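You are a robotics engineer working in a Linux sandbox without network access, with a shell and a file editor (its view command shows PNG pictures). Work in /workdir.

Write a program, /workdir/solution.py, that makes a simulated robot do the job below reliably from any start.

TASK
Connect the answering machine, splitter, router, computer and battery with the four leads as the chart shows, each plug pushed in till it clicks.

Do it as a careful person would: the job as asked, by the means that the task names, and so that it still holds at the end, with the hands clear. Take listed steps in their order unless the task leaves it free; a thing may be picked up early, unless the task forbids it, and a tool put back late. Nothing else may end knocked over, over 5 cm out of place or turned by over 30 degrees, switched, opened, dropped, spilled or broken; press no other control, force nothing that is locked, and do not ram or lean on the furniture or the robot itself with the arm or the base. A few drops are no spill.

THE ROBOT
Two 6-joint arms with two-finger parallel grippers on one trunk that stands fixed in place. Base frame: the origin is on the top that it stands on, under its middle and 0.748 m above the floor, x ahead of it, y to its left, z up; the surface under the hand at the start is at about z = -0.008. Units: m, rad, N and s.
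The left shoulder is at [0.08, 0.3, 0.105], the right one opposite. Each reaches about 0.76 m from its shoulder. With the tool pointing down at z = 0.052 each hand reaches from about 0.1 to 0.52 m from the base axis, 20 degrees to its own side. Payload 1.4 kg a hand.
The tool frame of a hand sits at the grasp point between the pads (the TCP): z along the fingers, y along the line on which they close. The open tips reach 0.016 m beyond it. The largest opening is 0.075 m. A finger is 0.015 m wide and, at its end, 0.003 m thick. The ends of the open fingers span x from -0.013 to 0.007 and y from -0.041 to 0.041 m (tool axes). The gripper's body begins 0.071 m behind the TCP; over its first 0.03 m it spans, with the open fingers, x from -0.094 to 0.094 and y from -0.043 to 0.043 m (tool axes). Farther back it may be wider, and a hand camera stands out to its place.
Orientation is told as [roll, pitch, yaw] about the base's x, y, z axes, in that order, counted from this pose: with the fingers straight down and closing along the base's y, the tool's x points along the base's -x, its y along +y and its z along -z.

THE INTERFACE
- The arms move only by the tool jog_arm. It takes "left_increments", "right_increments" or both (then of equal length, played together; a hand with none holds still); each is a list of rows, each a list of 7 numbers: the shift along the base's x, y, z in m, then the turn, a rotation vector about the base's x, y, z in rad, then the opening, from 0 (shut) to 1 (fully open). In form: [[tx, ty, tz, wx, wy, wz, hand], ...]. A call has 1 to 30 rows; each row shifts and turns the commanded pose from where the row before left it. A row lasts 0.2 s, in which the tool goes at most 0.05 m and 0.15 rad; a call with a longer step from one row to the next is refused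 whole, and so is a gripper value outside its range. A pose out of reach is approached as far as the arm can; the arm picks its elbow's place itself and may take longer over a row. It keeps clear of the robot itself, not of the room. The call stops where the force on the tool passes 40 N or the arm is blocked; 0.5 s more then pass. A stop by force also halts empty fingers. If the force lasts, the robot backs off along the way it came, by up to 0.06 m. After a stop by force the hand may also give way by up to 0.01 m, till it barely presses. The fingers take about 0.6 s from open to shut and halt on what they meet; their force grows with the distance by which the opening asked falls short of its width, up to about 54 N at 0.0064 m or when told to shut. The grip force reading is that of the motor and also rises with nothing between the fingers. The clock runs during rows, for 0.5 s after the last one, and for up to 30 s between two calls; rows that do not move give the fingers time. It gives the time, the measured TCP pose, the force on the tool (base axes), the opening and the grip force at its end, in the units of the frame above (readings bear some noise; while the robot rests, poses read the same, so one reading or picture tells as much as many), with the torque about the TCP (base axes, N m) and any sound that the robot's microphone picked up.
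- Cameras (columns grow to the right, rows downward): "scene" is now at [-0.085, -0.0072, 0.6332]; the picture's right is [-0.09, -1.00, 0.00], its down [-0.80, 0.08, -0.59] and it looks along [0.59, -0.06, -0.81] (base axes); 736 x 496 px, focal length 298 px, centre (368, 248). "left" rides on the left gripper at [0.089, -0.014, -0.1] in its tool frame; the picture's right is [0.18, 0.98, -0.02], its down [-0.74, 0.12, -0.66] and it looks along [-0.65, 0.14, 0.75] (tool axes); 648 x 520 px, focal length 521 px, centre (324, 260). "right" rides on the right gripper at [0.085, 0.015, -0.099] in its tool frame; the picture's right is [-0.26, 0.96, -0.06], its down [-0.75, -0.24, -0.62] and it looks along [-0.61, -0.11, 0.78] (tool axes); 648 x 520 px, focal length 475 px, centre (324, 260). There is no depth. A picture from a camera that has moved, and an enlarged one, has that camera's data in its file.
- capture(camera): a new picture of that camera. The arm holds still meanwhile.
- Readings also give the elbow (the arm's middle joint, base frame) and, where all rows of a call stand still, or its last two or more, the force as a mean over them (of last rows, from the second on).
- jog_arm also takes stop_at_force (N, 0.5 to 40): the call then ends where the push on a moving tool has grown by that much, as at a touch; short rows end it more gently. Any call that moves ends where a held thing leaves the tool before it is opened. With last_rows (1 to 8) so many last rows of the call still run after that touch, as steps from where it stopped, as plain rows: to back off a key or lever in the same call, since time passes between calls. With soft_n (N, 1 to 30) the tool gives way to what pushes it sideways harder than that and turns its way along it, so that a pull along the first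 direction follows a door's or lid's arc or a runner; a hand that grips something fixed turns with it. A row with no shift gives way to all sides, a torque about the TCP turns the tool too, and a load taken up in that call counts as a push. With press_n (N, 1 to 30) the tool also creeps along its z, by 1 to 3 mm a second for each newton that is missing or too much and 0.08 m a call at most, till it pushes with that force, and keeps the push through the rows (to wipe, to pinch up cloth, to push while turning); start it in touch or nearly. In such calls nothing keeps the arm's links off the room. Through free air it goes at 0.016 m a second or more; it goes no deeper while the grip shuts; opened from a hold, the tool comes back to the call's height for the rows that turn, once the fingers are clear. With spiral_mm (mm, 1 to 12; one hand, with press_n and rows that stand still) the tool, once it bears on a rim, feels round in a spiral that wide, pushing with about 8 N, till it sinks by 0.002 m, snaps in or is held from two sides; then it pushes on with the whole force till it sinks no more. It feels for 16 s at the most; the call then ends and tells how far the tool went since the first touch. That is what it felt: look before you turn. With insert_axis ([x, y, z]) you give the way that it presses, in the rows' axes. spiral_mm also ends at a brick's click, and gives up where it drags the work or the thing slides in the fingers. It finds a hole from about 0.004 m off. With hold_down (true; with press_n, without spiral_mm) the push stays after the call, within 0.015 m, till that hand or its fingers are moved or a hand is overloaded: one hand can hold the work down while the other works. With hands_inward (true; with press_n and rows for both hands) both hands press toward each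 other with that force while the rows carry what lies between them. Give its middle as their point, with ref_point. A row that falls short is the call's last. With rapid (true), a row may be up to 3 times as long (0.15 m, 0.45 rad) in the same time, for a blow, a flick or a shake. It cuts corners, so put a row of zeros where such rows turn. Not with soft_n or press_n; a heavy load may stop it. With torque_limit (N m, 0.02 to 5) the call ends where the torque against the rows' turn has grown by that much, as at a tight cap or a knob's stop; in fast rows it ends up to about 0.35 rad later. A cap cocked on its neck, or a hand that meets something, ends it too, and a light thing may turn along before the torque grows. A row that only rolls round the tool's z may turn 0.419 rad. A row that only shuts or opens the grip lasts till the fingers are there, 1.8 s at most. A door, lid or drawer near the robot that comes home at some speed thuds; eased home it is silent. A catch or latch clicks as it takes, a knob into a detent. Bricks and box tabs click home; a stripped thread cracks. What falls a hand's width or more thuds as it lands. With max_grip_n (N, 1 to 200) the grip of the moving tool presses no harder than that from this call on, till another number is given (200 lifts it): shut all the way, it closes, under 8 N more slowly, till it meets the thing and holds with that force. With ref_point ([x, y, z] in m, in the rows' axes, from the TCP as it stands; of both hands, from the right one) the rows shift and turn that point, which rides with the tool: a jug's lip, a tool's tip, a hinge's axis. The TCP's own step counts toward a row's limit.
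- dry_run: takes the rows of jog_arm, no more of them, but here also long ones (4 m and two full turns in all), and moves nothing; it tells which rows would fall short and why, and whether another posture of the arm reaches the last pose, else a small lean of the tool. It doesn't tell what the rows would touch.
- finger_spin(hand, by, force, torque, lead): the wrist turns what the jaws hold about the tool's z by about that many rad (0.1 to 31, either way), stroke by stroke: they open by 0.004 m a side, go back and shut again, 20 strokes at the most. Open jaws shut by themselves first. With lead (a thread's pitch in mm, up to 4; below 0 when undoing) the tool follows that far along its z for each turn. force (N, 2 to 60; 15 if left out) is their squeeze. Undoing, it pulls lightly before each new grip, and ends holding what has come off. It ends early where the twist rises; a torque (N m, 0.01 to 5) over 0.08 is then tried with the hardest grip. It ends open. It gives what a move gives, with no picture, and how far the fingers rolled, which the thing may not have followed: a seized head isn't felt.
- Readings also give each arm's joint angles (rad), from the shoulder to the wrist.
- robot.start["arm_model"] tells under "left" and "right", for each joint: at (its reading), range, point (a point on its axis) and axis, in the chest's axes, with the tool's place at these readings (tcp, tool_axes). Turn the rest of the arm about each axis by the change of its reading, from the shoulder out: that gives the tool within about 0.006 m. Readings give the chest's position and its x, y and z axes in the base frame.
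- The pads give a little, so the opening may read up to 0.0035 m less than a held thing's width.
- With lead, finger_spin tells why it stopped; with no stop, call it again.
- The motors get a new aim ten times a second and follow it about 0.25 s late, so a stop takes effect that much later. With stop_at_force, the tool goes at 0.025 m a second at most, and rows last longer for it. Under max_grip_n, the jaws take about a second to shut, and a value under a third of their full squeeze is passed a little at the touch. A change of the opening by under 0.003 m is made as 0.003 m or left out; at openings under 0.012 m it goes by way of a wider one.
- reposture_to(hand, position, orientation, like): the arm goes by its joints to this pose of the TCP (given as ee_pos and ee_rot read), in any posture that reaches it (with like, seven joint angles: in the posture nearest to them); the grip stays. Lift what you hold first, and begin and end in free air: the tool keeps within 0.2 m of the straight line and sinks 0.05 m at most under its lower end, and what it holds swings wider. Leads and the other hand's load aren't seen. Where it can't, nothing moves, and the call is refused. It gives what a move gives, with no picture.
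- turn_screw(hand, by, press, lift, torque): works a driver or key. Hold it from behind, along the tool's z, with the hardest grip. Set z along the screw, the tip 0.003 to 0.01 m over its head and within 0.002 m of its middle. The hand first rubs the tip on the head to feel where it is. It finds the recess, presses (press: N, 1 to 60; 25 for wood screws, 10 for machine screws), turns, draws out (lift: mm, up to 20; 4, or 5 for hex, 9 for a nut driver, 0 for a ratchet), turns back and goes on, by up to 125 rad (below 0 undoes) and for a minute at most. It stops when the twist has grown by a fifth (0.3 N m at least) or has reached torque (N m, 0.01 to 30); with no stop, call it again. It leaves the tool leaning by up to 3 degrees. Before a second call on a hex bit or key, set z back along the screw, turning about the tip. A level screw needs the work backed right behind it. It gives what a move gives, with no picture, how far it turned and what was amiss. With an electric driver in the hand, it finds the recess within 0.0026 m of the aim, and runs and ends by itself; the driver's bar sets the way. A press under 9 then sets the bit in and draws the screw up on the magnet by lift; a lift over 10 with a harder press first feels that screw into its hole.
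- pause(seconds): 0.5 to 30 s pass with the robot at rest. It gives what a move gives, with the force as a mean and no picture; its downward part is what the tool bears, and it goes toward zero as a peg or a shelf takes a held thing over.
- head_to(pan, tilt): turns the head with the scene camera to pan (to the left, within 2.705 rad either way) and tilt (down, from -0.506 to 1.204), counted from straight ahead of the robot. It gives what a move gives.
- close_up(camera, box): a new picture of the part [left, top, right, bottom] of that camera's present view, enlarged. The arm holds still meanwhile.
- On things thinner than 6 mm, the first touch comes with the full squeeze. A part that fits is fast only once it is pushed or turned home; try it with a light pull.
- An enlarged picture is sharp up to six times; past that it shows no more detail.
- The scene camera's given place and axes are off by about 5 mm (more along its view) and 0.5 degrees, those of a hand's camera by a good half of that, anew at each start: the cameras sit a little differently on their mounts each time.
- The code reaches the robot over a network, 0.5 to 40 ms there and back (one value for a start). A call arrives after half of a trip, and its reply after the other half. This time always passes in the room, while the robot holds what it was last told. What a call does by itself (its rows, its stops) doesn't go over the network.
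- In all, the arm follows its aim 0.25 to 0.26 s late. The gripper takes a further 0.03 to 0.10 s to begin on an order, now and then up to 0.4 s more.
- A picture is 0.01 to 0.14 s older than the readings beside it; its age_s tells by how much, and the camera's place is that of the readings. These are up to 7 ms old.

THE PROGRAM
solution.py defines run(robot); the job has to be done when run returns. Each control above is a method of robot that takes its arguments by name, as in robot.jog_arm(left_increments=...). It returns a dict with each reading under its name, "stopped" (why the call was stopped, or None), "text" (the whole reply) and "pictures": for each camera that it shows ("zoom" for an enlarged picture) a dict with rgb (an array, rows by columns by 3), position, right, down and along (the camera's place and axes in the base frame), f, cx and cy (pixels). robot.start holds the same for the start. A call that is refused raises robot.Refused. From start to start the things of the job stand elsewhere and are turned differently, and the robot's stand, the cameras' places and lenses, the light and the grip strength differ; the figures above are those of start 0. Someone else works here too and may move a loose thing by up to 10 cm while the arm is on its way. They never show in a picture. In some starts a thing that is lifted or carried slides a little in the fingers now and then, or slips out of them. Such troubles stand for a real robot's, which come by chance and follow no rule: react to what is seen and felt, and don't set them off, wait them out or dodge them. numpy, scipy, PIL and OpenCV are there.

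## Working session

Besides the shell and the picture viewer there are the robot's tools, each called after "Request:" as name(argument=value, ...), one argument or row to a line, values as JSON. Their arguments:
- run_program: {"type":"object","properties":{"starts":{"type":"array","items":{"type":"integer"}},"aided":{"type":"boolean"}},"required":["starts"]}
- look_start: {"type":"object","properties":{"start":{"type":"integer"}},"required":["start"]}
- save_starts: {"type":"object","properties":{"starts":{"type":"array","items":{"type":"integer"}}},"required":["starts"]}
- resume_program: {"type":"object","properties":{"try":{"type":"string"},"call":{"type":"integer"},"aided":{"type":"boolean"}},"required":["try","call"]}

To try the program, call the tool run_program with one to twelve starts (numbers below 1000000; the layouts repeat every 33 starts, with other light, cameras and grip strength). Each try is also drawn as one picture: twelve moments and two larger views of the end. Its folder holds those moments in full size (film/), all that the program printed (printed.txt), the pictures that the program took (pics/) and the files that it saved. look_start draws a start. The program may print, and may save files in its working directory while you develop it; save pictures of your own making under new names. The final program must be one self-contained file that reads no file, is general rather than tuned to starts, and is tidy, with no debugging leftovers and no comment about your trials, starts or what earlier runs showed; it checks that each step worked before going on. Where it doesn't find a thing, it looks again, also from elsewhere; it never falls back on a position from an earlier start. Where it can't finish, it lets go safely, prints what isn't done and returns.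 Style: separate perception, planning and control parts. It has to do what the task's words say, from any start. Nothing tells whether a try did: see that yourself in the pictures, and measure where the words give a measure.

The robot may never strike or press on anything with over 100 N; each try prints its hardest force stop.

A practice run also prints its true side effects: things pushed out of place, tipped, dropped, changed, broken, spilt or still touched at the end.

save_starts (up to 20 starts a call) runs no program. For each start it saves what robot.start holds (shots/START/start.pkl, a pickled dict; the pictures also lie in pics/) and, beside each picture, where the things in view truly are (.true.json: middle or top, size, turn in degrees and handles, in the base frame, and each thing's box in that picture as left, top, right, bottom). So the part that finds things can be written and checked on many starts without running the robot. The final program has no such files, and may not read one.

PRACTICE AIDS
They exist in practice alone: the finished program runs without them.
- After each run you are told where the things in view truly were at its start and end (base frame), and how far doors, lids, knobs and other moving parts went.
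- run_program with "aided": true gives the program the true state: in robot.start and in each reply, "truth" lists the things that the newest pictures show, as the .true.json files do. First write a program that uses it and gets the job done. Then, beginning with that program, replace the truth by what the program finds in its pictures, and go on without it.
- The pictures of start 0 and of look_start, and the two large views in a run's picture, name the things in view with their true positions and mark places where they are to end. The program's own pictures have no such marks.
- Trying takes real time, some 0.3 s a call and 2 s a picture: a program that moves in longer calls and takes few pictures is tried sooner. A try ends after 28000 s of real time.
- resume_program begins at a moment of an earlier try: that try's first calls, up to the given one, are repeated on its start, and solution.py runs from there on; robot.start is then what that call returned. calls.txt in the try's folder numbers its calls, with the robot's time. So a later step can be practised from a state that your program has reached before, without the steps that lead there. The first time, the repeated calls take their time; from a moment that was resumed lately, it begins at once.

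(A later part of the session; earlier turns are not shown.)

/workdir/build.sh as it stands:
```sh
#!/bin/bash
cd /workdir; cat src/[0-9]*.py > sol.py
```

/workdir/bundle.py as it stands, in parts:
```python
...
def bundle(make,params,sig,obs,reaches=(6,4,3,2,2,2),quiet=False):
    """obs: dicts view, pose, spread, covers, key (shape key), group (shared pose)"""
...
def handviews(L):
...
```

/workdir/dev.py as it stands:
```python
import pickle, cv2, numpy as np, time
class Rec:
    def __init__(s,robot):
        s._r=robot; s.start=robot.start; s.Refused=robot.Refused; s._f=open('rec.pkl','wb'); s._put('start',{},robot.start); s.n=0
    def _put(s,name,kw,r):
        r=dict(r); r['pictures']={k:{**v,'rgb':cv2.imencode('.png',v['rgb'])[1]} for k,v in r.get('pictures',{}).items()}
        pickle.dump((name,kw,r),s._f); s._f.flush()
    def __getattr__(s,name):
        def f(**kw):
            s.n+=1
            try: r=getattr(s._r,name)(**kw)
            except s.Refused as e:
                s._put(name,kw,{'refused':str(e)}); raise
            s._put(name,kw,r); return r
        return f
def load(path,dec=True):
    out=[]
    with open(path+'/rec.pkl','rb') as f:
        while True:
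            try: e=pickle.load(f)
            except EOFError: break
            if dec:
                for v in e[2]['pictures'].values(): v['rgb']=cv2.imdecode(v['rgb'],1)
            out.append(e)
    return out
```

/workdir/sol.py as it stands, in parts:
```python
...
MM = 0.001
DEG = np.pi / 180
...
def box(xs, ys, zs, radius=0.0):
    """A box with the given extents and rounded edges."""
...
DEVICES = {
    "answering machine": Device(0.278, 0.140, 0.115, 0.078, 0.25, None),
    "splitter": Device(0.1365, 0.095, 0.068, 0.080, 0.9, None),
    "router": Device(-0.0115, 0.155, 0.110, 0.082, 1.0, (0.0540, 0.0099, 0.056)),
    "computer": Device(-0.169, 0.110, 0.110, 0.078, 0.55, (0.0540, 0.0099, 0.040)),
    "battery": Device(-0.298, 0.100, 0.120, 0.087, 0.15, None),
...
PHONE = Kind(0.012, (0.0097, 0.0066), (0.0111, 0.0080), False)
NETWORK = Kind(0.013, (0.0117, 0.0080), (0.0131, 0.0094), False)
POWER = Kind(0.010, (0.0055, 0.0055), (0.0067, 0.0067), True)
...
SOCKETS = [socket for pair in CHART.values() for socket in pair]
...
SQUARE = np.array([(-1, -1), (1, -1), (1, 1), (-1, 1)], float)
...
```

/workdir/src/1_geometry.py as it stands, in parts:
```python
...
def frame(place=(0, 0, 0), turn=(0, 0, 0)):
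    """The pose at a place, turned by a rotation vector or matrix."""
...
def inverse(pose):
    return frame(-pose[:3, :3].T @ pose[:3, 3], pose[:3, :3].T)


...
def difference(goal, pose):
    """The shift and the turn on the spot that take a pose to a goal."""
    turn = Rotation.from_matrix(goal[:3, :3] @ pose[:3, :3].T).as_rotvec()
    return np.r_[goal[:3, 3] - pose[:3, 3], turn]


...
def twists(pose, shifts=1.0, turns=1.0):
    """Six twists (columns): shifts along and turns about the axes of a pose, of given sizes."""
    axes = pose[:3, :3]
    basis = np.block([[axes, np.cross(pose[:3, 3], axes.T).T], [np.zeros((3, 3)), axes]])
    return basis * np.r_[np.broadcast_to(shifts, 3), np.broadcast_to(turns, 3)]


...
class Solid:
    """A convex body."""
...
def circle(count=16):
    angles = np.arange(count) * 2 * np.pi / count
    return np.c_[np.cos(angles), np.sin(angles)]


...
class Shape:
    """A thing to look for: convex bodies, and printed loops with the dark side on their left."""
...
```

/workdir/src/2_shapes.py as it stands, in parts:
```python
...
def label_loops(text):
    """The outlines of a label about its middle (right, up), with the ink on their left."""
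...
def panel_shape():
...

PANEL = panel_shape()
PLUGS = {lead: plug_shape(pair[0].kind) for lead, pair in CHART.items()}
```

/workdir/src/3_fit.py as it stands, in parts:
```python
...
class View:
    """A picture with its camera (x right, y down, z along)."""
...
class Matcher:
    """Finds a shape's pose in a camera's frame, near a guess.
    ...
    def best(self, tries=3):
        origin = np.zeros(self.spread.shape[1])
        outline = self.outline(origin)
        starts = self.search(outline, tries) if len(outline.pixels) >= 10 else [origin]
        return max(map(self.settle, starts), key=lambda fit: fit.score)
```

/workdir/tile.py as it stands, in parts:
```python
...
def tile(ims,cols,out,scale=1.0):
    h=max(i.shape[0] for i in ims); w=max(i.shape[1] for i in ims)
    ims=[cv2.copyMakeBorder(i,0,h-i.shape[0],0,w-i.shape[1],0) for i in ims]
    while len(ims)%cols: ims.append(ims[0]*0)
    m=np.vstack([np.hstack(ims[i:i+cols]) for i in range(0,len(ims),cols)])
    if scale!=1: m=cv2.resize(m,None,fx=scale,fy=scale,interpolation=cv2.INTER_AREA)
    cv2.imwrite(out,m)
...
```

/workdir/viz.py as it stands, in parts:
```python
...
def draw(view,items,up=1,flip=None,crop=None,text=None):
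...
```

Request:
run_program(
  starts=[0,8,20],
  aided=true,
)

```text
start 0: the program ran to its end; ended at 79 s after 83 calls; force stops 0; side effects: none; picture: runs/007_start0/film.png
truly, at the start (base frame, m): white phone lead middle [0.171, 0.247, -0.004]; white phone plug middle [0.241, 0.251, -0.002], turned -139.0 degrees; white phone plug middle [0.239, 0.131, -0.001], turned -134.0 degrees; grey phone lead middle [0.218, 0.136, -0.005]; grey phone plug middle [0.319, 0.178, -0.002], turned -101.0 degrees; grey phone plug middle [0.297, 0.06, -0.002], turned -101.0 degrees; yellow network lead middle [0.251, -0.025, -0.005]; yellow network plug middle [0.355, 0.01, -0.002], turned -104.0 degrees; yellow network plug middle [0.325, -0.106, -0.002], turned -104.0 degrees; black power lead middle [0.224, -0.301, -0.005]; black power plug middle [0.325, -0.202, -0.002], turned -61.0 degrees; black power plug middle [0.299, -0.37, -0.002], turned -87.0 degrees; wiring chart middle [0.669, 0.009, 0.16], turned -86.0 degrees
truly, at the end (base frame, m): white phone lead middle [0.171, 0.247, -0.004]; white phone plug middle [0.241, 0.251, -0.002], turned -139.0 degrees; white phone plug middle [0.239, 0.131, -0.001], turned -134.0 degrees; grey phone lead middle [0.218, 0.136, -0.005]; grey phone plug middle [0.319, 0.178, -0.002], turned -101.0 degrees; grey phone plug middle [0.297, 0.06, -0.002], turned -101.0 degrees; yellow network lead middle [0.251, -0.025, -0.005]; yellow network plug middle [0.355, 0.01, -0.002], turned -104.0 degrees; yellow network plug middle [0.325, -0.106, -0.002], turned -104.0 degrees; black power lead middle [0.224, -0.301, -0.005]; black power plug middle [0.325, -0.202, -0.002], turned -61.0 degrees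; black power plug middle [0.299, -0.37, -0.002], turned -87.0 degrees

start 8: the program ran to its end; ended at 82 s after 87 calls; force stops 0; side effects: none; picture: runs/007_start8/film.png
truly, at the start (base frame, m): white phone lead middle [0.187, 0.262, -0.002]; white phone plug middle [0.278, 0.368, 0.001], turned -65.0 degrees; white phone plug middle [0.271, 0.171, 0.001], turned -102.0 degrees; grey phone lead middle [0.226, 0.05, -0.002]; grey phone plug middle [0.329, 0.052, 0.001], turned -125.0 degrees; grey phone plug middle [0.285, -0.005, 0.001], turned -82.0 degrees; yellow network lead middle [0.235, -0.094, -0.002]; yellow network plug middle [0.342, -0.115, 0.001], turned -129.0 degrees; yellow network plug middle [0.289, -0.17, 0.001], turned -131.0 degrees; black power lead middle [0.215, -0.349, -0.002]; black power plug middle [0.26, -0.301, 0.001], turned -106.0 degrees; black power plug middle [0.333, -0.389, 0.001], turned -77.0 degrees; wiring chart middle [0.651, -0.084, 0.155], turned -90.0 degrees
truly, at the end (base frame, m): white phone lead middle [0.187, 0.262, -0.002]; white phone plug middle [0.278, 0.368, 0.001], turned -65.0 degrees; white phone plug middle [0.271, 0.171, 0.001], turned -102.0 degrees; grey phone lead middle [0.226, 0.05, -0.002]; grey phone plug middle [0.329, 0.052, 0.001], turned -125.0 degrees; grey phone plug middle [0.285, -0.005, 0.001], turned -82.0 degrees; yellow network lead middle [0.235, -0.094, -0.002]; yellow network plug middle [0.342, -0.115, 0.001], turned -129.0 degrees; yellow network plug middle [0.289, -0.17, 0.001], turned -131.0 degrees; black power lead middle [0.215, -0.349, -0.002]; black power plug middle [0.26, -0.301, 0.001], turned -106.0 degrees; black power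 plug middle [0.333, -0.389, 0.001], turned -77.0 degrees

start 20: the program ran to its end; ended at 76 s after 81 calls; force stops 0; side effects: none; picture: runs/007_start20/film.png
truly, at the start (base frame, m): white phone lead middle [0.214, 0.379, 0.001]; white phone plug middle [0.281, 0.404, 0.004], turned -28.0 degrees; grey phone lead middle [0.244, 0.277, 0.001]; grey phone plug middle [0.287, 0.216, 0.003], turned 167.0 degrees; grey phone plug middle [0.232, 0.166, 0.003], turned -164.0 degrees; yellow network lead middle [0.243, 0.024, -0.001]; yellow network plug middle [0.337, 0.087, 0.003], turned -95.0 degrees; yellow network plug middle [0.328, -0.068, 0.003], turned -107.0 degrees; black power lead middle [0.186, -0.281, -0.001]; black power plug middle [0.196, -0.162, 0.003], turned -41.0 degrees; black power plug middle [0.316, -0.292, 0.003], turned -63.0 degrees; wiring chart middle [0.65, 0.168, 0.163], turned -93.0 degrees
truly, at the end (base frame, m): white phone lead middle [0.214, 0.379, 0.001]; white phone plug middle [0.279, 0.44, 0.003], turned -83.0 degrees; white phone plug middle [0.281, 0.404, 0.004], turned -28.0 degrees; grey phone lead middle [0.244, 0.277, 0.001]; grey phone plug middle [0.287, 0.216, 0.003], turned 167.0 degrees; grey phone plug middle [0.232, 0.166, 0.003], turned -164.0 degrees; yellow network lead middle [0.243, 0.024, -0.001]; yellow network plug middle [0.337, 0.087, 0.003], turned -95.0 degrees; yellow network plug middle [0.328, -0.068, 0.003], turned -107.0 degrees; black power lead middle [0.186, -0.281, -0.001]; black power plug middle [0.196, -0.162, 0.003], turned -41.0 degrees; black power plug middle [0.316, -0.292, 0.003], turned -63.0 degrees
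```

```bash
cd /workdir; ls runs; cat > tmp/t2.py <<'E'
import sys,time,glob; sys.path.insert(0,'/workdir')
from bundle import *
import dev,viz,pickle
np.set_printoptions(precision=2,suppress=True,linewidth=200)
def make(p,op):
    S=[]
    for s in (1,-1):
        def lv(z,n,f,i,t,i2=None): return [(x*MM,s*(op/2+y*MM),z*MM) for x,y in ((n,i),(n,t),(f,i if i2 is None else i2),(f,t))]
        S+=[Solid(lv(p['z0'],p['n0'],p['f0'],p['i0'],p['t0'])+lv(-54,p['n2'],p['f2'],p['i2'],p['t2'])),Solid(lv(p['z1'],p['n0']-1,-12,3,4)+lv(-54,p['n2']-.3,-50,6,p['t3']))]
    for s in S: s.sharp[:]=False
    return Shape(S)
p=dict(z0=14,n0=7,f0=-3,i0=0,t0=3,z1=-5,n2=7,f2=-60,i2=2,t2=12,t3=27)
if __name__=='__main__':
    obs=[]
    for run in glob.glob('runs/007*'):
        H=list(handviews(dev.load(run)))
        for h in('left','right'):
            for o in [o for o in H if o['h']==h][:5]: obs.append({**o,'group':(run,h)})
    for s in range(1,25):
        obs+=[{**o,'group':(s,o['h'])} for o in handviews([('start',{},pickle.load(open(f'shots/{s}/start.pkl','rb')))])]
    G={}
    top=Shape([box((-.1,.02),(-.1,.1),(-.1,-.047))])
    for o in obs:
        o['key']=round(o['open'],4); o['spread']=twists(np.eye(4),0.002,0.004); o['covers']=[(top,o['toolcam'],0)]
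        if o['group'] not in G: G[o['group']]=Matcher(o['view'],make(p,o['key']),o['toolcam'],o['spread'],o['covers']).best().pose; del o['view'].edge_distances
        o['pose']=G[o['group']]
    p=bundle(make,p,{k:2 for k in p},obs,(8,6,4,3,2,2))
    E=np.array([difference(inverse(o['pose']),inverse(o['toolcam'])) for o in {o['group']:o for o in obs}.values()])*1000
    print(E.mean(0),E.std(0)); print(E[:6])
    viz.tile([viz.draw(o['view'],[(make(p,o['open']),o['pose'],o['covers'])]) for o in (obs[2],obs[6])],2,'tmp/t.png')
E
python3 tmp/t2.py
```

```text
002_start1
004_start0
005_start0
006_start21
006_start22
006_start7
006_start8
007_start0
007_start20
007_start8
8 [0.81 1.83]
6 [0.81 0.86]
4 [0.8  0.62]
3 [0.79 0.54]
2 [0.77 0.47]
2 [0.76 0.46]
z0=11.85±0.28 n0=7.52±0.27 f0=-3.84±0.29 i0=-0.17±0.02 t0=2.69±0.03 z1=-3.94±0.29 n2=7.32±0.29 f2=-67.71±0.57 i2=2.25±0.07 t2=15.36±0.11 t3=24.71±0.17
[ 2.43  1.04 -1.69 -0.87 -2.95 -0.07] [2.96 1.89 3.2  3.79 2.82 2.79]
[[  5.78  -2.63  -4.19  -1.94  -0.47   0.45]
 [  6.5    0.14  -2.27   4.86  -6.71   4.05]
 [  7.15   6.19   4.25   2.72   0.68  -1.31]
 [  5.59   2.42  -8.72  -2.73  -5.23  -3.16]
 [  1.82  -2.    -2.44  -5.39  -5.51   2.97]
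 [ -1.88   0.32   3.45   3.01 -11.76  -3.7 ]]
```

View /workdir/tmp/t.png

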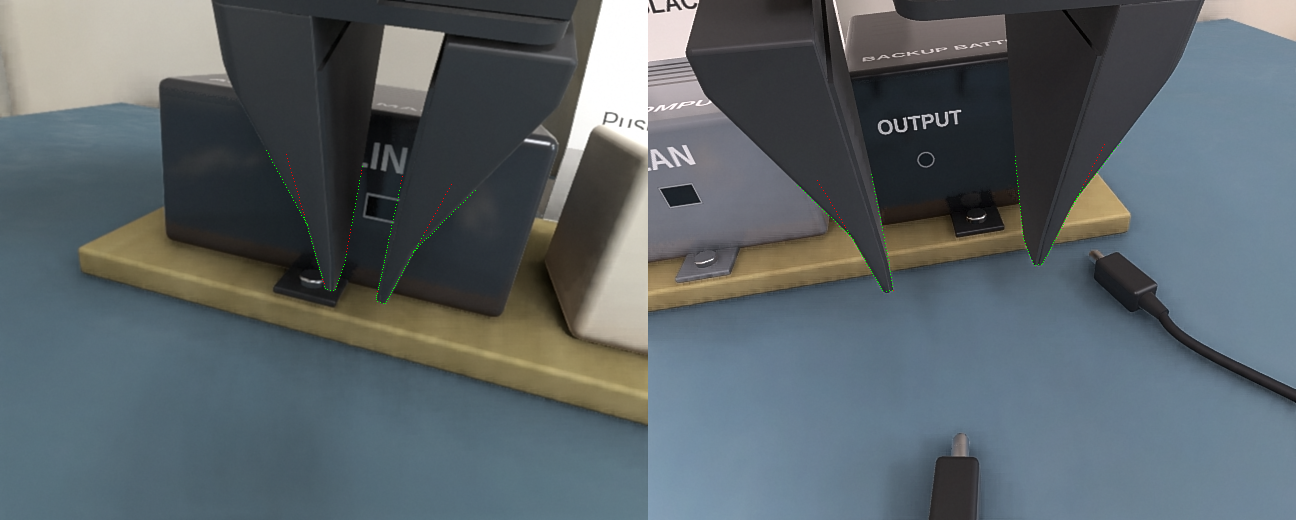

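```bash
cd /workdir; python3 - <<'E'
s=open('src/2_shapes.py').read()
s=s.replace('''PANEL = panel_shape()''','''def gripper_shape(opening):
    """The fingers and the gripper's body, in the tool frame."""
    # Each wedge is given by its two ends: z, least and most x, inner and outer y, in mm.
    wedges = (((13.6, -6.2, 5.1, -0.2, 2.7), (-60, -77.5, 4.9, 2.5, 16.8)),
              ((-2.2, -14.4, 5.0, 3.0, 4.0), (-60, -56.0, 5.4, 6.0, 27.9)))
    solids = [Solid([(x * MM, side * (opening / 2 + y * MM), end[0] * MM)
                     for end in wedge for x in end[1:3] for y in end[3:]])
              for side in (1, -1) for wedge in wedges]
    for solid in solids:
        solid.sharp[:] = False
    return Shape(solids + [box((-0.094, 0.007), (-0.066, 0.066), (-0.11, -0.056))])


PANEL = panel_shape()''')
open('src/2_shapes.py','w').write(s)
E
./build.sh; cat > tmp/t3.py <<'E'
import sys,time,glob; sys.path.insert(0,'/workdir')
from bundle import *
import dev,viz,pickle
np.set_printoptions(precision=1,suppress=True,linewidth=200)
out=[];ims=[]
for run in sorted(glob.glob('runs/007*')):
    H=list(handviews(dev.load(run))); P=np.load(run+'/P.npy')
    for h in('left','right'):
        Hh=[o for o in H if o['h']==h]
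        o=Hh[1]; f=Matcher(o['view'],gripper_shape(o['open']),o['toolcam'],twists(np.eye(4),0.003,0.004)).best()
        print(run,h,f[2:]); tc=f.pose; err=np.eye(4)
        for j,o in enumerate(Hh[1:]):
            cov=[(gripper_shape(o['open']),tc,0.001)]
            G=tc@inverse(o['T']@err)@P
            t=time.time()
            g=Matcher(o['view'],PANEL,G,twists(tc,0.007,0.04) if j==0 else twists(tc,0.004,0.015),cov).best()
            T=P@inverse(g.pose)@tc; d=difference(T,o['T'])
            if g.support>0.5: err=inverse(o['T'])@T
            if run[-1]=='8' or g.support<0.6: print('  ',o['i'],o['T'][:3,3]*100,d[:3]*1000,d[3:]/DEG,round(g.support,2),g.count,round(time.time()-t,1))
            if j in(0,3): ims.append(viz.draw(o['view'],[(PANEL,g.pose,cov)]))
            out.append(dict(run=run,i=o['i'],h=h,pose=g.pose,tc=tc,support=g.support))
            o['view']=None
pickle.dump(out,open('tmp/handfits.pkl','wb'))
viz.tile(ims,4,'tmp/t.png',0.6)
E
python3 tmp/t3.py
```

```text
runs/007_start0 left (0.6125779747962952, 553, np.float64(0.5877010159724887))
runs/007_start0 right (0.6832070350646973, 496, np.float64(0.6262471414082819))
   60 [38.7 -1.4  4.1] [-5.3  5.2  2.2] [ 2.7 -3.2 -2.1] 0.57 1406 0.4
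   62 [38.8 -1.2  4.4] [-5.2  3.8  0.6] [ 3.2 -4.9 -1.5] 0.57 1493 0.4
   74 [33.5  3.3  6.1] [ -4.3   9.5 -13.2] [ 1.2 -9.6 -2.8] 0.59 697 0.3
runs/007_start20 left (0.5243141055107117, 566, np.float64(0.4437188805684779))
runs/007_start20 right (0.5352221727371216, 537, np.float64(0.4966764425819258))
runs/007_start8 left (0.6002990007400513, 502, np.float64(0.5925802673548111))
   8 [33.5 21.9  5.9] [ -0.1  -0.2 -12.2] [ 0.3 -3.   0.1] 0.86 330 0.1
   10 [38.5 21.1  4.1] [  1.1  -0.4 -10. ] [-0.1 -2.3 -0.5] 0.72 547 0.2
   12 [33.  11.1  5.9] [  0.8  -1.5 -12.2] [ 0.9 -2.2  0.2] 0.82 622 0.2
   14 [38.1 11.   4.2] [  0.7  -1.5 -10.7] [ 0.7 -2.1 -0.3] 0.74 848 0.3
   16 [32.9  6.3  5.8] [  1.4  -0.2 -12.8] [ 1.1 -2.9  0.4] 0.83 655 0.3
   18 [37.8  6.7  3.9] [  2.8  -3.  -10.3] [ 1.1 -0.5  0.9] 0.76 846 0.3
   20 [37.8  6.9  3.9] [  2.9  -2.9 -10.5] [ 1.1 -0.4  1. ] 0.76 828 0.3
   22 [37.8  6.8  3.9] [  3.2  -1.9 -10.4] [ 1.1 -0.5  1. ] 0.76 824 0.3
   24 [37.9  6.6  4. ] [  3.5  -1.5 -10.2] [ 1.1 -0.4  1.2] 0.76 858 0.3
   26 [37.9  6.7  4. ] [  3.1  -2.6 -10.4] [ 1.1 -0.3  1. ] 0.75 857 0.3
   28 [37.8  6.8  4.1] [  2.9  -2.4 -10.3] [ 1.1 -0.4  1. ] 0.76 851 0.3
   30 [38.   6.7  3.8] [  2.6  -2.7 -10.3] [ 1.1 -0.5  0.9] 0.75 834 0.3
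   32 [32.5 -1.3  5.8] [  2.4  -1.9 -13.8] [ 1.1 -2.5  0.6] 0.7 1027 0.3
   34 [37.2 -0.8  4. ] [  2.5  -2.9 -11.5] [ 1.1 -1.7  0.5] 0.72 1078 0.4
   36 [32.2 -8.   5.9] [  3.7  -4.  -13.6] [ 1.4 -2.1  0.9] 0.85 683 0.3
   38 [37.2 -5.9  3.6] [  3.1  -3.8 -12.8] [ 1.2 -2.1  0.6] 0.82 857 0.4
   40 [32.2 -8.6  5.9] [  3.8  -3.1 -14.5] [ 1.3 -2.7  0.8] 0.85 674 0.3
   42 [ 37.1 -11.    4. ] [  3.9  -5.2 -14.1] [ 1.3 -2.7  1.1] 0.67 905 0.3
runs/007_start8 right (0.6257642507553101, 504, np.float64(0.6015750069162203))
   48 [ 31.2 -31.9   5.9] [-0.2 -8.9 -9.8] [ 2.5 -1.4 -1.5] 0.88 421 0.2
   50 [ 36.2 -32.5   4.1] [ 1.1 -7.8 -7.9] [ 2.8  0.1 -0.6] 0.69 658 0.2
   52 [ 31.7 -20.7   5.9] [ -1.2 -10.2 -10. ] [ 1.6 -0.8 -1.7] 0.89 554 0.3
   54 [ 36.5 -21.4   4.1] [  0.1  -9.5 -11.1] [ 2.1 -1.5 -0.4] 0.73 689 0.3
   56 [ 31.9 -10.9   5.8] [ 1.  -8.1 -9.8] [ 0.8  0.6 -2.2] 0.88 465 0.3
   58 [ 37.  -10.8   4.2] [  0.1  -8.5 -10.6] [ 1.1  0.9 -1.6] 0.84 644 0.4
   60 [ 36.9 -10.7   4. ] [  0.7  -9.8 -10.8] [ 1.2  0.6 -1.7] 0.85 608 0.3
   62 [ 37.  -10.8   4. ] [ -0.2  -8.8 -11. ] [ 1.1  0.6 -1.6] 0.85 605 0.3
   64 [ 37.1 -11.2   4. ] [ -0.3  -8.4 -11. ] [ 1.2  0.6 -1.4] 0.85 597 0.3
   66 [ 37.  -11.1   3.9] [  0.3  -9.4 -10.7] [ 1.2  0.6 -1.7] 0.85 599 0.4
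   68 [ 37.1 -10.9   4.2] [  0.4  -9.8 -11.1] [ 1.2  0.4 -1.6] 0.83 653 0.3
   70 [ 37.2 -10.9   3.9] [  0.2  -9.5 -10.7] [ 1.2  0.6 -1.7] 0.85 599 0.3
   72 [32.5 -5.6  5.9] [  1.4  -7.4 -11. ] [ 0.5 -0.4 -2.3] 0.91 469 0.3
   74 [37.3 -5.7  4. ] [  1.3  -9.1 -11.6] [ 0.7  1.5 -1.8] 0.73 589 0.4
   76 [32.4 -1.6  5.9] [  0.6 -10.1 -12.9] [ 0.3  0.1 -2. ] 0.9 614 0.3
   78 [37.4 -0.8  4.1] [  0.5  -8.9 -12.7] [ 0.6  0.6 -1.5] 0.84 699 0.3
   80 [32.9  6.9  6. ] [  2.1 -10.5 -15.1] [-0.2  0.1 -1.9] 0.88 562 0.3
   82 [37.7  6.8  4. ] [  1.7  -8.6 -14.6] [ 0.2  0.3 -1.6] 0.81 780 0.3
   84 [38.1 11.1  4.1] [  4.2 -12.3 -14.8] [ 0.7  1.7 -0.8] 0.83 530 0.3
```

View /workdir/tmp/t.png

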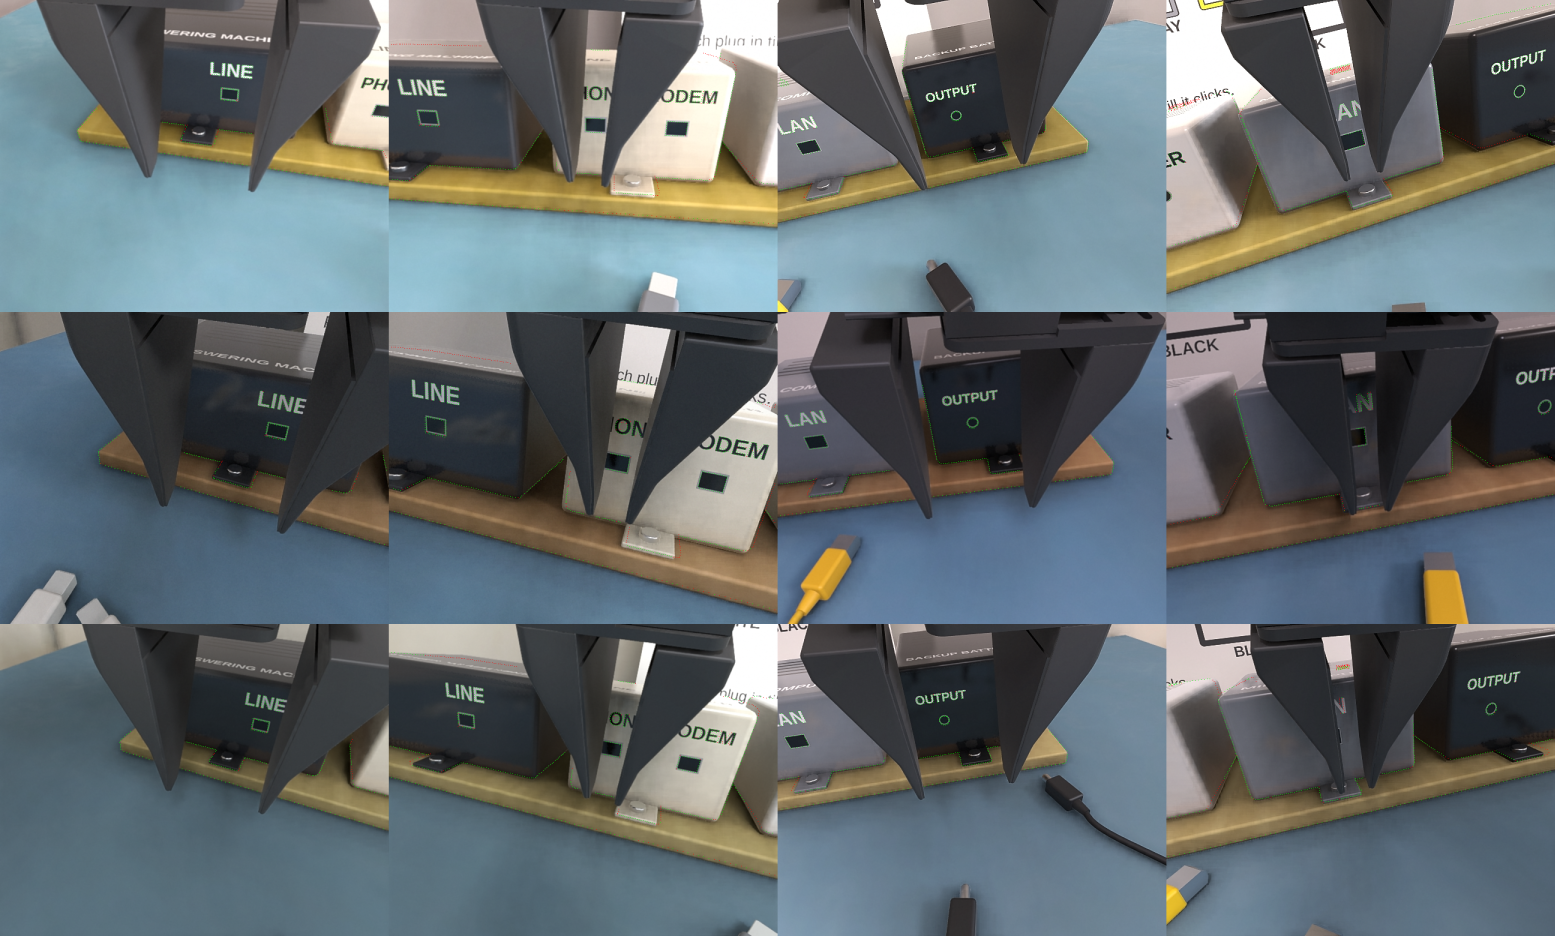

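```bash
cd /workdir; cat > tmp/t4.py <<'E'
import sys,time,glob; sys.path.insert(0,'/workdir')
from bundle import *
import dev,viz,pickle,functools
np.set_printoptions(precision=2,suppress=True,linewidth=200)
p=dict(bf=-22,bb=140,bl=373,br=-373,bz=0,bt=12,brad=2,rad=4,tf=-19,tw=12,tt=15,rise=18,lx=0,sx=0,rim=.7,pw=11.1,ph=8,nw=13.1,nh=9.4,ow=6.7,ls=100,lh=100,dz=12)
for k,d in zip('asrct',DEVICES.values()):
    p.update({k+'M':d.middle*1e3,k+'W':d.width*1e3,k+'D':d.depth*1e3,k+'T':d.top*1e3})
    if d.vents: p.update({k+'v0':54,k+'vp':9.9,k+'vr':d.vents[2]*1e3,k+'vz':0})
for i,s in enumerate(SOCKETS): p[f'y{i}']=s.y*1e3; p[f'z{i}']=44
LL={s.label:label_loops(s.label) for s in SOCKETS}
cbox=functools.cache(box)
def make(p,key):
    q={k:v*MM for k,v in p.items()}
    solids=[cbox((q['bf'],q['bb']),(q['br'],q['bl']),(q['bz'],q['bt']),q['brad'])]; loops=[]
    for i,s in enumerate(SOCKETS):
        shade=DEVICES[s.device].shade; form=circle() if s.kind.round else SQUARE
        half=np.array({PHONE:(q['pw'],q['ph']),NETWORK:(q['nw'],q['nh']),POWER:(q['ow'],q['ow'])}[s.kind])/2
        l=[(form*half,q['sx'])]
        if shade<0.4: l.append((form[::-1]*(half+q['rim']),q['sx']))
        l+=[((o if shade>.7 else o[::-1])*(p['ls']/100,p['lh']/100)+(0,q['rise']),q['lx']) for o in LL[s.label]]
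        loops+=[np.c_[0*o[:,0]+x,q[f'y{i}']-o[:,0],q[f'z{i}']+o[:,1]] for o,x in l]
    for k,d in zip('asrct',DEVICES.values()):
        m=q[k+'M']
        solids+=[cbox((0,q[k+'D']),(m-q[k+'W']/2,m+q[k+'W']/2),(q['dz'],q[k+'T']),q['rad']),cbox((q['tf'],0.004),(m-q['tw'],m+q['tw']),(q['bt'],q['tt']),0.0005)]
        if d.vents: loops+=[np.c_[SQUARE*(0.002,q[k+'vr'])+(q[k+'v0']+j*q[k+'vp'],m),[q[k+'T']+q[k+'vz']]*4] for j in range(5)]
    return Shape(solids,loops)
obs=[]
F=pickle.load(open('tmp/handfits.pkl','rb'))
for run in sorted(glob.glob('runs/007*')):
    H={o['i']:o for o in handviews(dev.load(run))}; last=None
    for f in F:
        if f['run']==run and f['support']>0.62:
            o=H[f['i']]
            if last is not None and np.linalg.norm(o['T'][:3,3]-last)<0.01: continue
            last=o['T'][:3,3]
            o['view'].faintest; del o['view'].channels; o['view'].rgb=o['view'].rgb.astype('u1')
            obs.append({**o,**f,'spread':twists(f['tc'],0.01,0.05),'covers':[(gripper_shape(o['open']),f['tc'],0.0015)]})
    del H
G={}
for pic,pose,run in pickle.load(open('tmp/scenefits.pkl','rb')):
    obs.append(dict(view=View(pic),pose=pose,spread=twists(pose,0.01,0.03),run=run))
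sig={k:3 for k in p if k not in('z4','y4')}
for k in('brad','rad','rim','tt'): sig[k]=0.3
p=bundle(make,p,sig,obs,(6,5,4,3))
for o in obs:
    if 'h' not in o: o['group']=o['run']
p=bundle(make,p,sig,obs,(5,4,3,2,2))
pickle.dump(p,open('tmp/panelp.pkl','wb'))
for o in {o['run']:o for o in obs if 'h' not in o}.values(): print(o['run'],difference(o['view'].stated@o['pose'],np.eye(4))*1000)
S=make(p,0)
viz.tile([viz.draw(o['view'],[(S,o['pose'],o.get('covers',()))]) for o in [obs[i] for i in(3,16,40,-5)]],2,'tmp/t.png')
E
time python3 tmp/t4.py
```

```text
6 [0.98 0.98]
5 [0.98 0.75]
4 [0.97 0.65]
3 [0.96 0.57]
bf=-20.92±0.09 bb=140.96±0.33 bl=378.29±0.74 br=-375.79±0.70 bz=-2.15±0.11 bt=10.35±0.08 brad=1.94±0.18 rad=3.32±0.06 tf=-18.48±0.07 tw=11.93±0.03 tt=12.84±0.08 rise=17.90±0.04 lx=-0.43±0.04 sx=-0.47±0.04 rim=0.93±0.03 pw=11.20±0.04 ph=7.71±0.03 nw=13.27±0.05 nh=9.08±0.05 ow=6.61±0.05 ls=101.24±0.20 lh=102.15±0.30 dz=11.40±0.07 aM=281.53±0.55 aW=142.21±0.28 aD=117.21±0.25 aT=77.99±0.10 sM=138.94±0.28 sW=96.65±0.19 sD=70.22±0.16 sT=78.28±0.09 rM=-10.85±0.02 rW=157.69±0.30 rD=115.65±0.24 rT=79.71±0.10 rv0=55.90±0.12 rvp=10.14±0.02 rvr=56.57±0.13 rvz=0.96±0.06 cM=-169.05±0.30 cW=111.99±0.22 cD=113.06±0.24 cT=77.06±0.10 cv0=56.72±0.13 cvp=9.79±0.02 cvr=40.35±0.11 cvz=0.06±0.06 tM=-299.26±0.55 tW=101.07±0.20 tD=122.33±0.27 tT=87.02±0.13 y0=261.43±0.52 z0=44.47±0.04 y1=161.66±0.33 z1=44.29±0.03 y2=116.78±0.24 z2=44.16±0.03 y3=40.06±0.10 z3=44.09±0.02 y5=-168.79±0.30 z5=44.24±0.04 y6=-61.57±0.10 z6=44.08±0.03 y7=-278.88±0.51 z7=44.59±0.05
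5 [0.98 0.73]
4 [0.97 0.59]
3 [0.97 0.53]
2 [0.95 0.48]
2 [0.95 0.46]
bf=-21.58±0.09 bb=140.11±0.37 bl=383.90±0.85 br=-380.75±0.80 bz=-3.11±0.12 bt=9.29±0.09 brad=1.93±0.19 rad=2.63±0.07 tf=-18.70±0.08 tw=12.22±0.03 tt=12.08±0.09 rise=18.16±0.04 lx=-0.72±0.04 sx=-0.91±0.05 rim=0.95±0.03 pw=11.36±0.05 ph=7.86±0.04 nw=13.46±0.06 nh=9.25±0.05 ow=6.72±0.06 ls=102.68±0.23 lh=103.93±0.33 dz=10.68±0.08 aM=285.67±0.64 aW=143.90±0.32 aD=118.07±0.27 aT=77.69±0.11 sM=141.05±0.33 sW=97.91±0.21 sD=71.29±0.18 sT=77.43±0.09 rM=-10.79±0.02 rW=159.93±0.35 rD=118.19±0.27 rT=77.80±0.10 rv0=57.75±0.14 rvp=10.23±0.03 rvr=57.47±0.14 rvz=1.64±0.06 cM=-170.99±0.35 cW=113.45±0.25 cD=113.70±0.27 cT=76.99±0.11 cv0=57.48±0.14 cvp=9.86±0.03 cvr=40.79±0.13 cvz=-0.02±0.07 tM=-303.11±0.63 tW=102.31±0.23 tD=123.48±0.30 tT=86.73±0.14 y0=265.11±0.60 z0=44.24±0.04 y1=164.01±0.38 z1=44.17±0.03 y2=118.55±0.28 z2=44.10±0.03 y3=40.79±0.11 z3=44.05±0.03 y5=-170.85±0.35 z5=44.20±0.04 y6=-62.24±0.11 z6=44.09±0.03 y7=-282.40±0.59 z7=44.33±0.05
005_start0 [432.27  50.18 -22.67  -5.97  13.84  71.6 ]
006_start7 [ 411.01 -120.66  -19.93   -6.35   18.84   59.1 ]
006_start8 [424.02 -51.45 -23.99  -2.17  15.56 -51.7 ]
006_start21 [441.61 -87.16 -26.22  -9.85  18.49 678.42]
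006_start22 [399.08 304.86 -21.33  -4.83  12.45 103.94]
real	0m30.442s
user	0m52.759s
sys	0m4.452s
```

View /workdir/tmp/t.png

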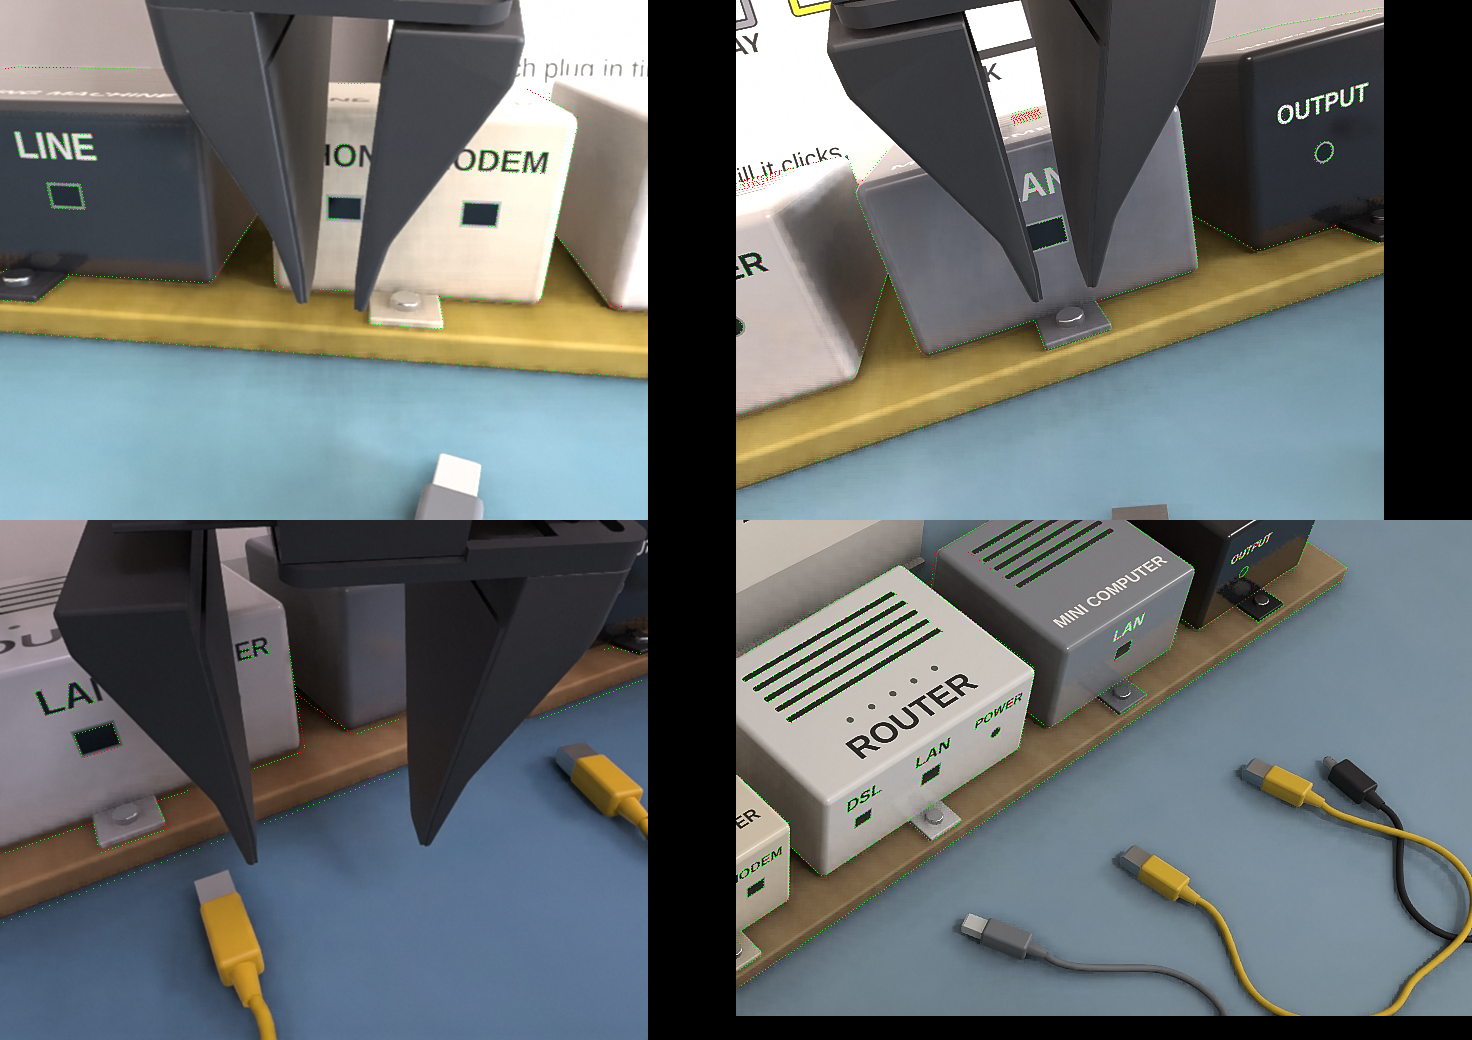

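```bash
cd /workdir; python3 - <<'E'
s=open('tmp/t4.py').read()
s=s.replace("LL={s.label","""p.update(aM=276,sM=135.5,rM=-12.5,cM=-168,tM=-296,y0=256,y1=157.5,y2=113.5,y3=37.5,y4=-12.5,y5=-168,y6=-62.5,y7=-276,bl=371,br=-371,bz=-2,bt=10,dz=10.5,tt=12.8,aT=76,sT=76,rT=76,cT=76,tT=85,rad=3,bf=-20.5,tf=-18,rD=115,sD=70,rv0=56,cv0=56,rvz=.5,cvz=.5,sx=-.3,lx=-.3,rim=.9,pw=11,ph=7.6,nh=9,ow=6.5,bb=137)
LL={s.label""")
s=s[:s.index("sig={k:3")]+'''
S=make(p,0)
for o in obs:
    o['pose']=Matcher(o['view'],S,o['pose']@frame((0,.0015,0)),o['spread']*.3,o.get('covers',())).best().pose; del o['view'].edge_distances
sig={k:2 for k in p if k[0] not in 'yz' and k[1] not in 'MW'}
for k in('brad','rad','rim','tt','sx','lx','rvz','cvz'): sig[k]=0.1
p=bundle(make,p,sig,obs,(5,4,3),True)
for o in obs:
    if 'h' not in o: o['group']=o['run']
p=bundle(make,p,sig,obs,(5,4,3,2,2))
pickle.dump(p,open('tmp/panelp.pkl','wb'))
for o in {o['run']:o for o in obs if 'h' not in o}.values(): print(o['run'],difference(o['view'].stated@o['pose'],np.eye(4))*1000)
for st in('t0','t8','t20'):
    sg={k:2 for k in p if (k[0] in 'yz' or k[1] in 'MWT' or k in('bz','bf','dz')) and k not in('z4','y0','y7')}
    bundle(make,p,sg,[o for o in obs if o['run'].endswith(st)],(4,3,2,2),True)
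'''
open('tmp/t4.py','w').write(s)
E
python3 tmp/t4.py
```

```text
bf=-21.93±0.06 bb=134.99±0.19 bl=371.38±0.09 br=-371.35±0.08 bz=-1.24±0.05 bt=10.16±0.03 brad=1.90±0.09 rad=2.73±0.03 tf=-18.28±0.05 tw=11.93±0.02 tt=12.72±0.04 rise=17.62±0.02 lx=-0.47±0.03 sx=-0.82±0.03 rim=0.92±0.03 pw=11.04±0.04 ph=7.66±0.03 nw=13.10±0.05 nh=9.00±0.04 ow=6.52±0.05 ls=99.79±0.07 lh=101.30±0.22 dz=10.55±0.02 aD=114.47±0.09 aT=76.00±0.06 sD=69.32±0.07 sT=76.03±0.04 rD=114.75±0.07 rT=75.86±0.04 rv0=57.88±0.05 rvp=9.85±0.01 rvr=55.98±0.06 rvz=0.26±0.04 cD=109.84±0.09 cT=75.56±0.06 cv0=55.21±0.06 cvp=9.45±0.01 cvr=39.70±0.07 cvz=0.55±0.05 tD=119.56±0.12 tT=84.54±0.10
5 [0.98 0.64]
4 [0.97 0.6 ]
3 [0.96 0.55]
2 [0.94 0.49]
2 [0.94 0.48]
bf=-21.88±0.06 bb=134.10±0.18 bl=371.41±0.08 br=-371.39±0.08 bz=-1.30±0.05 bt=10.14±0.04 brad=1.84±0.09 rad=2.67±0.04 tf=-18.30±0.06 tw=11.94±0.02 tt=12.70±0.05 rise=17.60±0.02 lx=-0.50±0.03 sx=-0.90±0.04 rim=0.92±0.03 pw=11.03±0.04 ph=7.66±0.03 nw=13.10±0.05 nh=9.00±0.04 ow=6.51±0.05 ls=99.81±0.07 lh=101.34±0.24 dz=10.57±0.03 aD=114.43±0.09 aT=76.05±0.06 sD=69.25±0.07 sT=76.01±0.04 rD=114.70±0.07 rT=75.87±0.05 rv0=57.93±0.05 rvp=9.85±0.01 rvr=56.00±0.06 rvz=0.18±0.04 cD=109.84±0.09 cT=75.61±0.06 cv0=55.25±0.06 cvp=9.45±0.01 cvr=39.72±0.07 cvz=0.45±0.05 tD=119.54±0.12 tT=84.64±0.10
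005_start0 [418.18  50.43  -5.23  -7.55   1.78  69.99]
006_start7 [ 397.58 -115.5    -2.84   -7.11    6.71   58.37]
006_start8 [410.4  -48.21  -6.77  -4.14   3.48 -52.98]
006_start21 [426.78 -83.12  -9.58  -7.59   4.82 677.4 ]
006_start22 [385.44 298.06  -3.7   -6.17   0.92 102.34]
bf=-21.94±0.08 bz=-1.23±0.07 dz=10.60±0.03 aM=275.97±0.05 aW=139.71±0.09 aT=75.93±0.08 sM=135.50±0.06 sW=95.12±0.05 sT=75.87±0.06 rM=-12.11±0.06 rW=155.53±0.05 rT=75.85±0.04 cM=-167.69±0.05 cW=110.21±0.06 cT=75.67±0.05 tM=-296.10±0.05 tW=99.47±0.08 tT=84.82±0.10 z0=44.03±0.06 y1=157.80±0.07 z1=44.00±0.04 y2=113.63±0.07 z2=43.94±0.04 y3=38.07±0.07 z3=44.00±0.03 y4=-11.95±0.07 y5=-167.63±0.07 z5=44.08±0.06 y6=-62.17±0.07 z6=44.03±0.04 z7=44.13±0.06
bf=-21.39±0.10 bz=-1.65±0.08 dz=11.13±0.03 aM=275.99±0.06 aW=139.77±0.11 aT=76.04±0.09 sM=135.49±0.07 sW=95.27±0.06 sT=76.08±0.06 rM=-12.09±0.08 rW=155.65±0.06 rT=76.03±0.05 cM=-167.71±0.07 cW=110.31±0.09 cT=75.83±0.06 tM=-296.02±0.07 tW=99.43±0.12 tT=84.82±0.16 z0=44.06±0.06 y1=157.84±0.08 z1=44.05±0.05 y2=113.62±0.08 z2=43.98±0.04 y3=38.06±0.09 z3=43.97±0.04 y4=-11.95±0.10 y5=-167.63±0.09 z5=44.04±0.07 y6=-62.15±0.09 z6=44.02±0.04 z7=44.13±0.07
bf=-22.43±0.18 bz=-0.90±0.13 dz=10.41±0.03 aM=276.20±0.06 aW=140.10±0.14 aT=75.97±0.12 sM=135.52±0.11 sW=95.19±0.08 sT=76.11±0.08 rM=-12.17±0.13 rW=155.26±0.09 rT=75.79±0.08 cM=-167.74±0.11 cW=110.28±0.10 cT=75.31±0.10 tM=-296.17±0.07 tW=99.70±0.13 tT=84.64±2.00 z0=44.06±0.07 y1=157.84±0.11 z1=44.11±0.05 y2=113.68±0.12 z2=44.13±0.05 y3=37.92±0.14 z3=44.13±0.04 y4=-12.26±0.14 y5=-167.50±0.13 z5=44.19±0.07 y6=-62.25±0.15 z6=44.06±0.04 z7=44.16±0.09
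```

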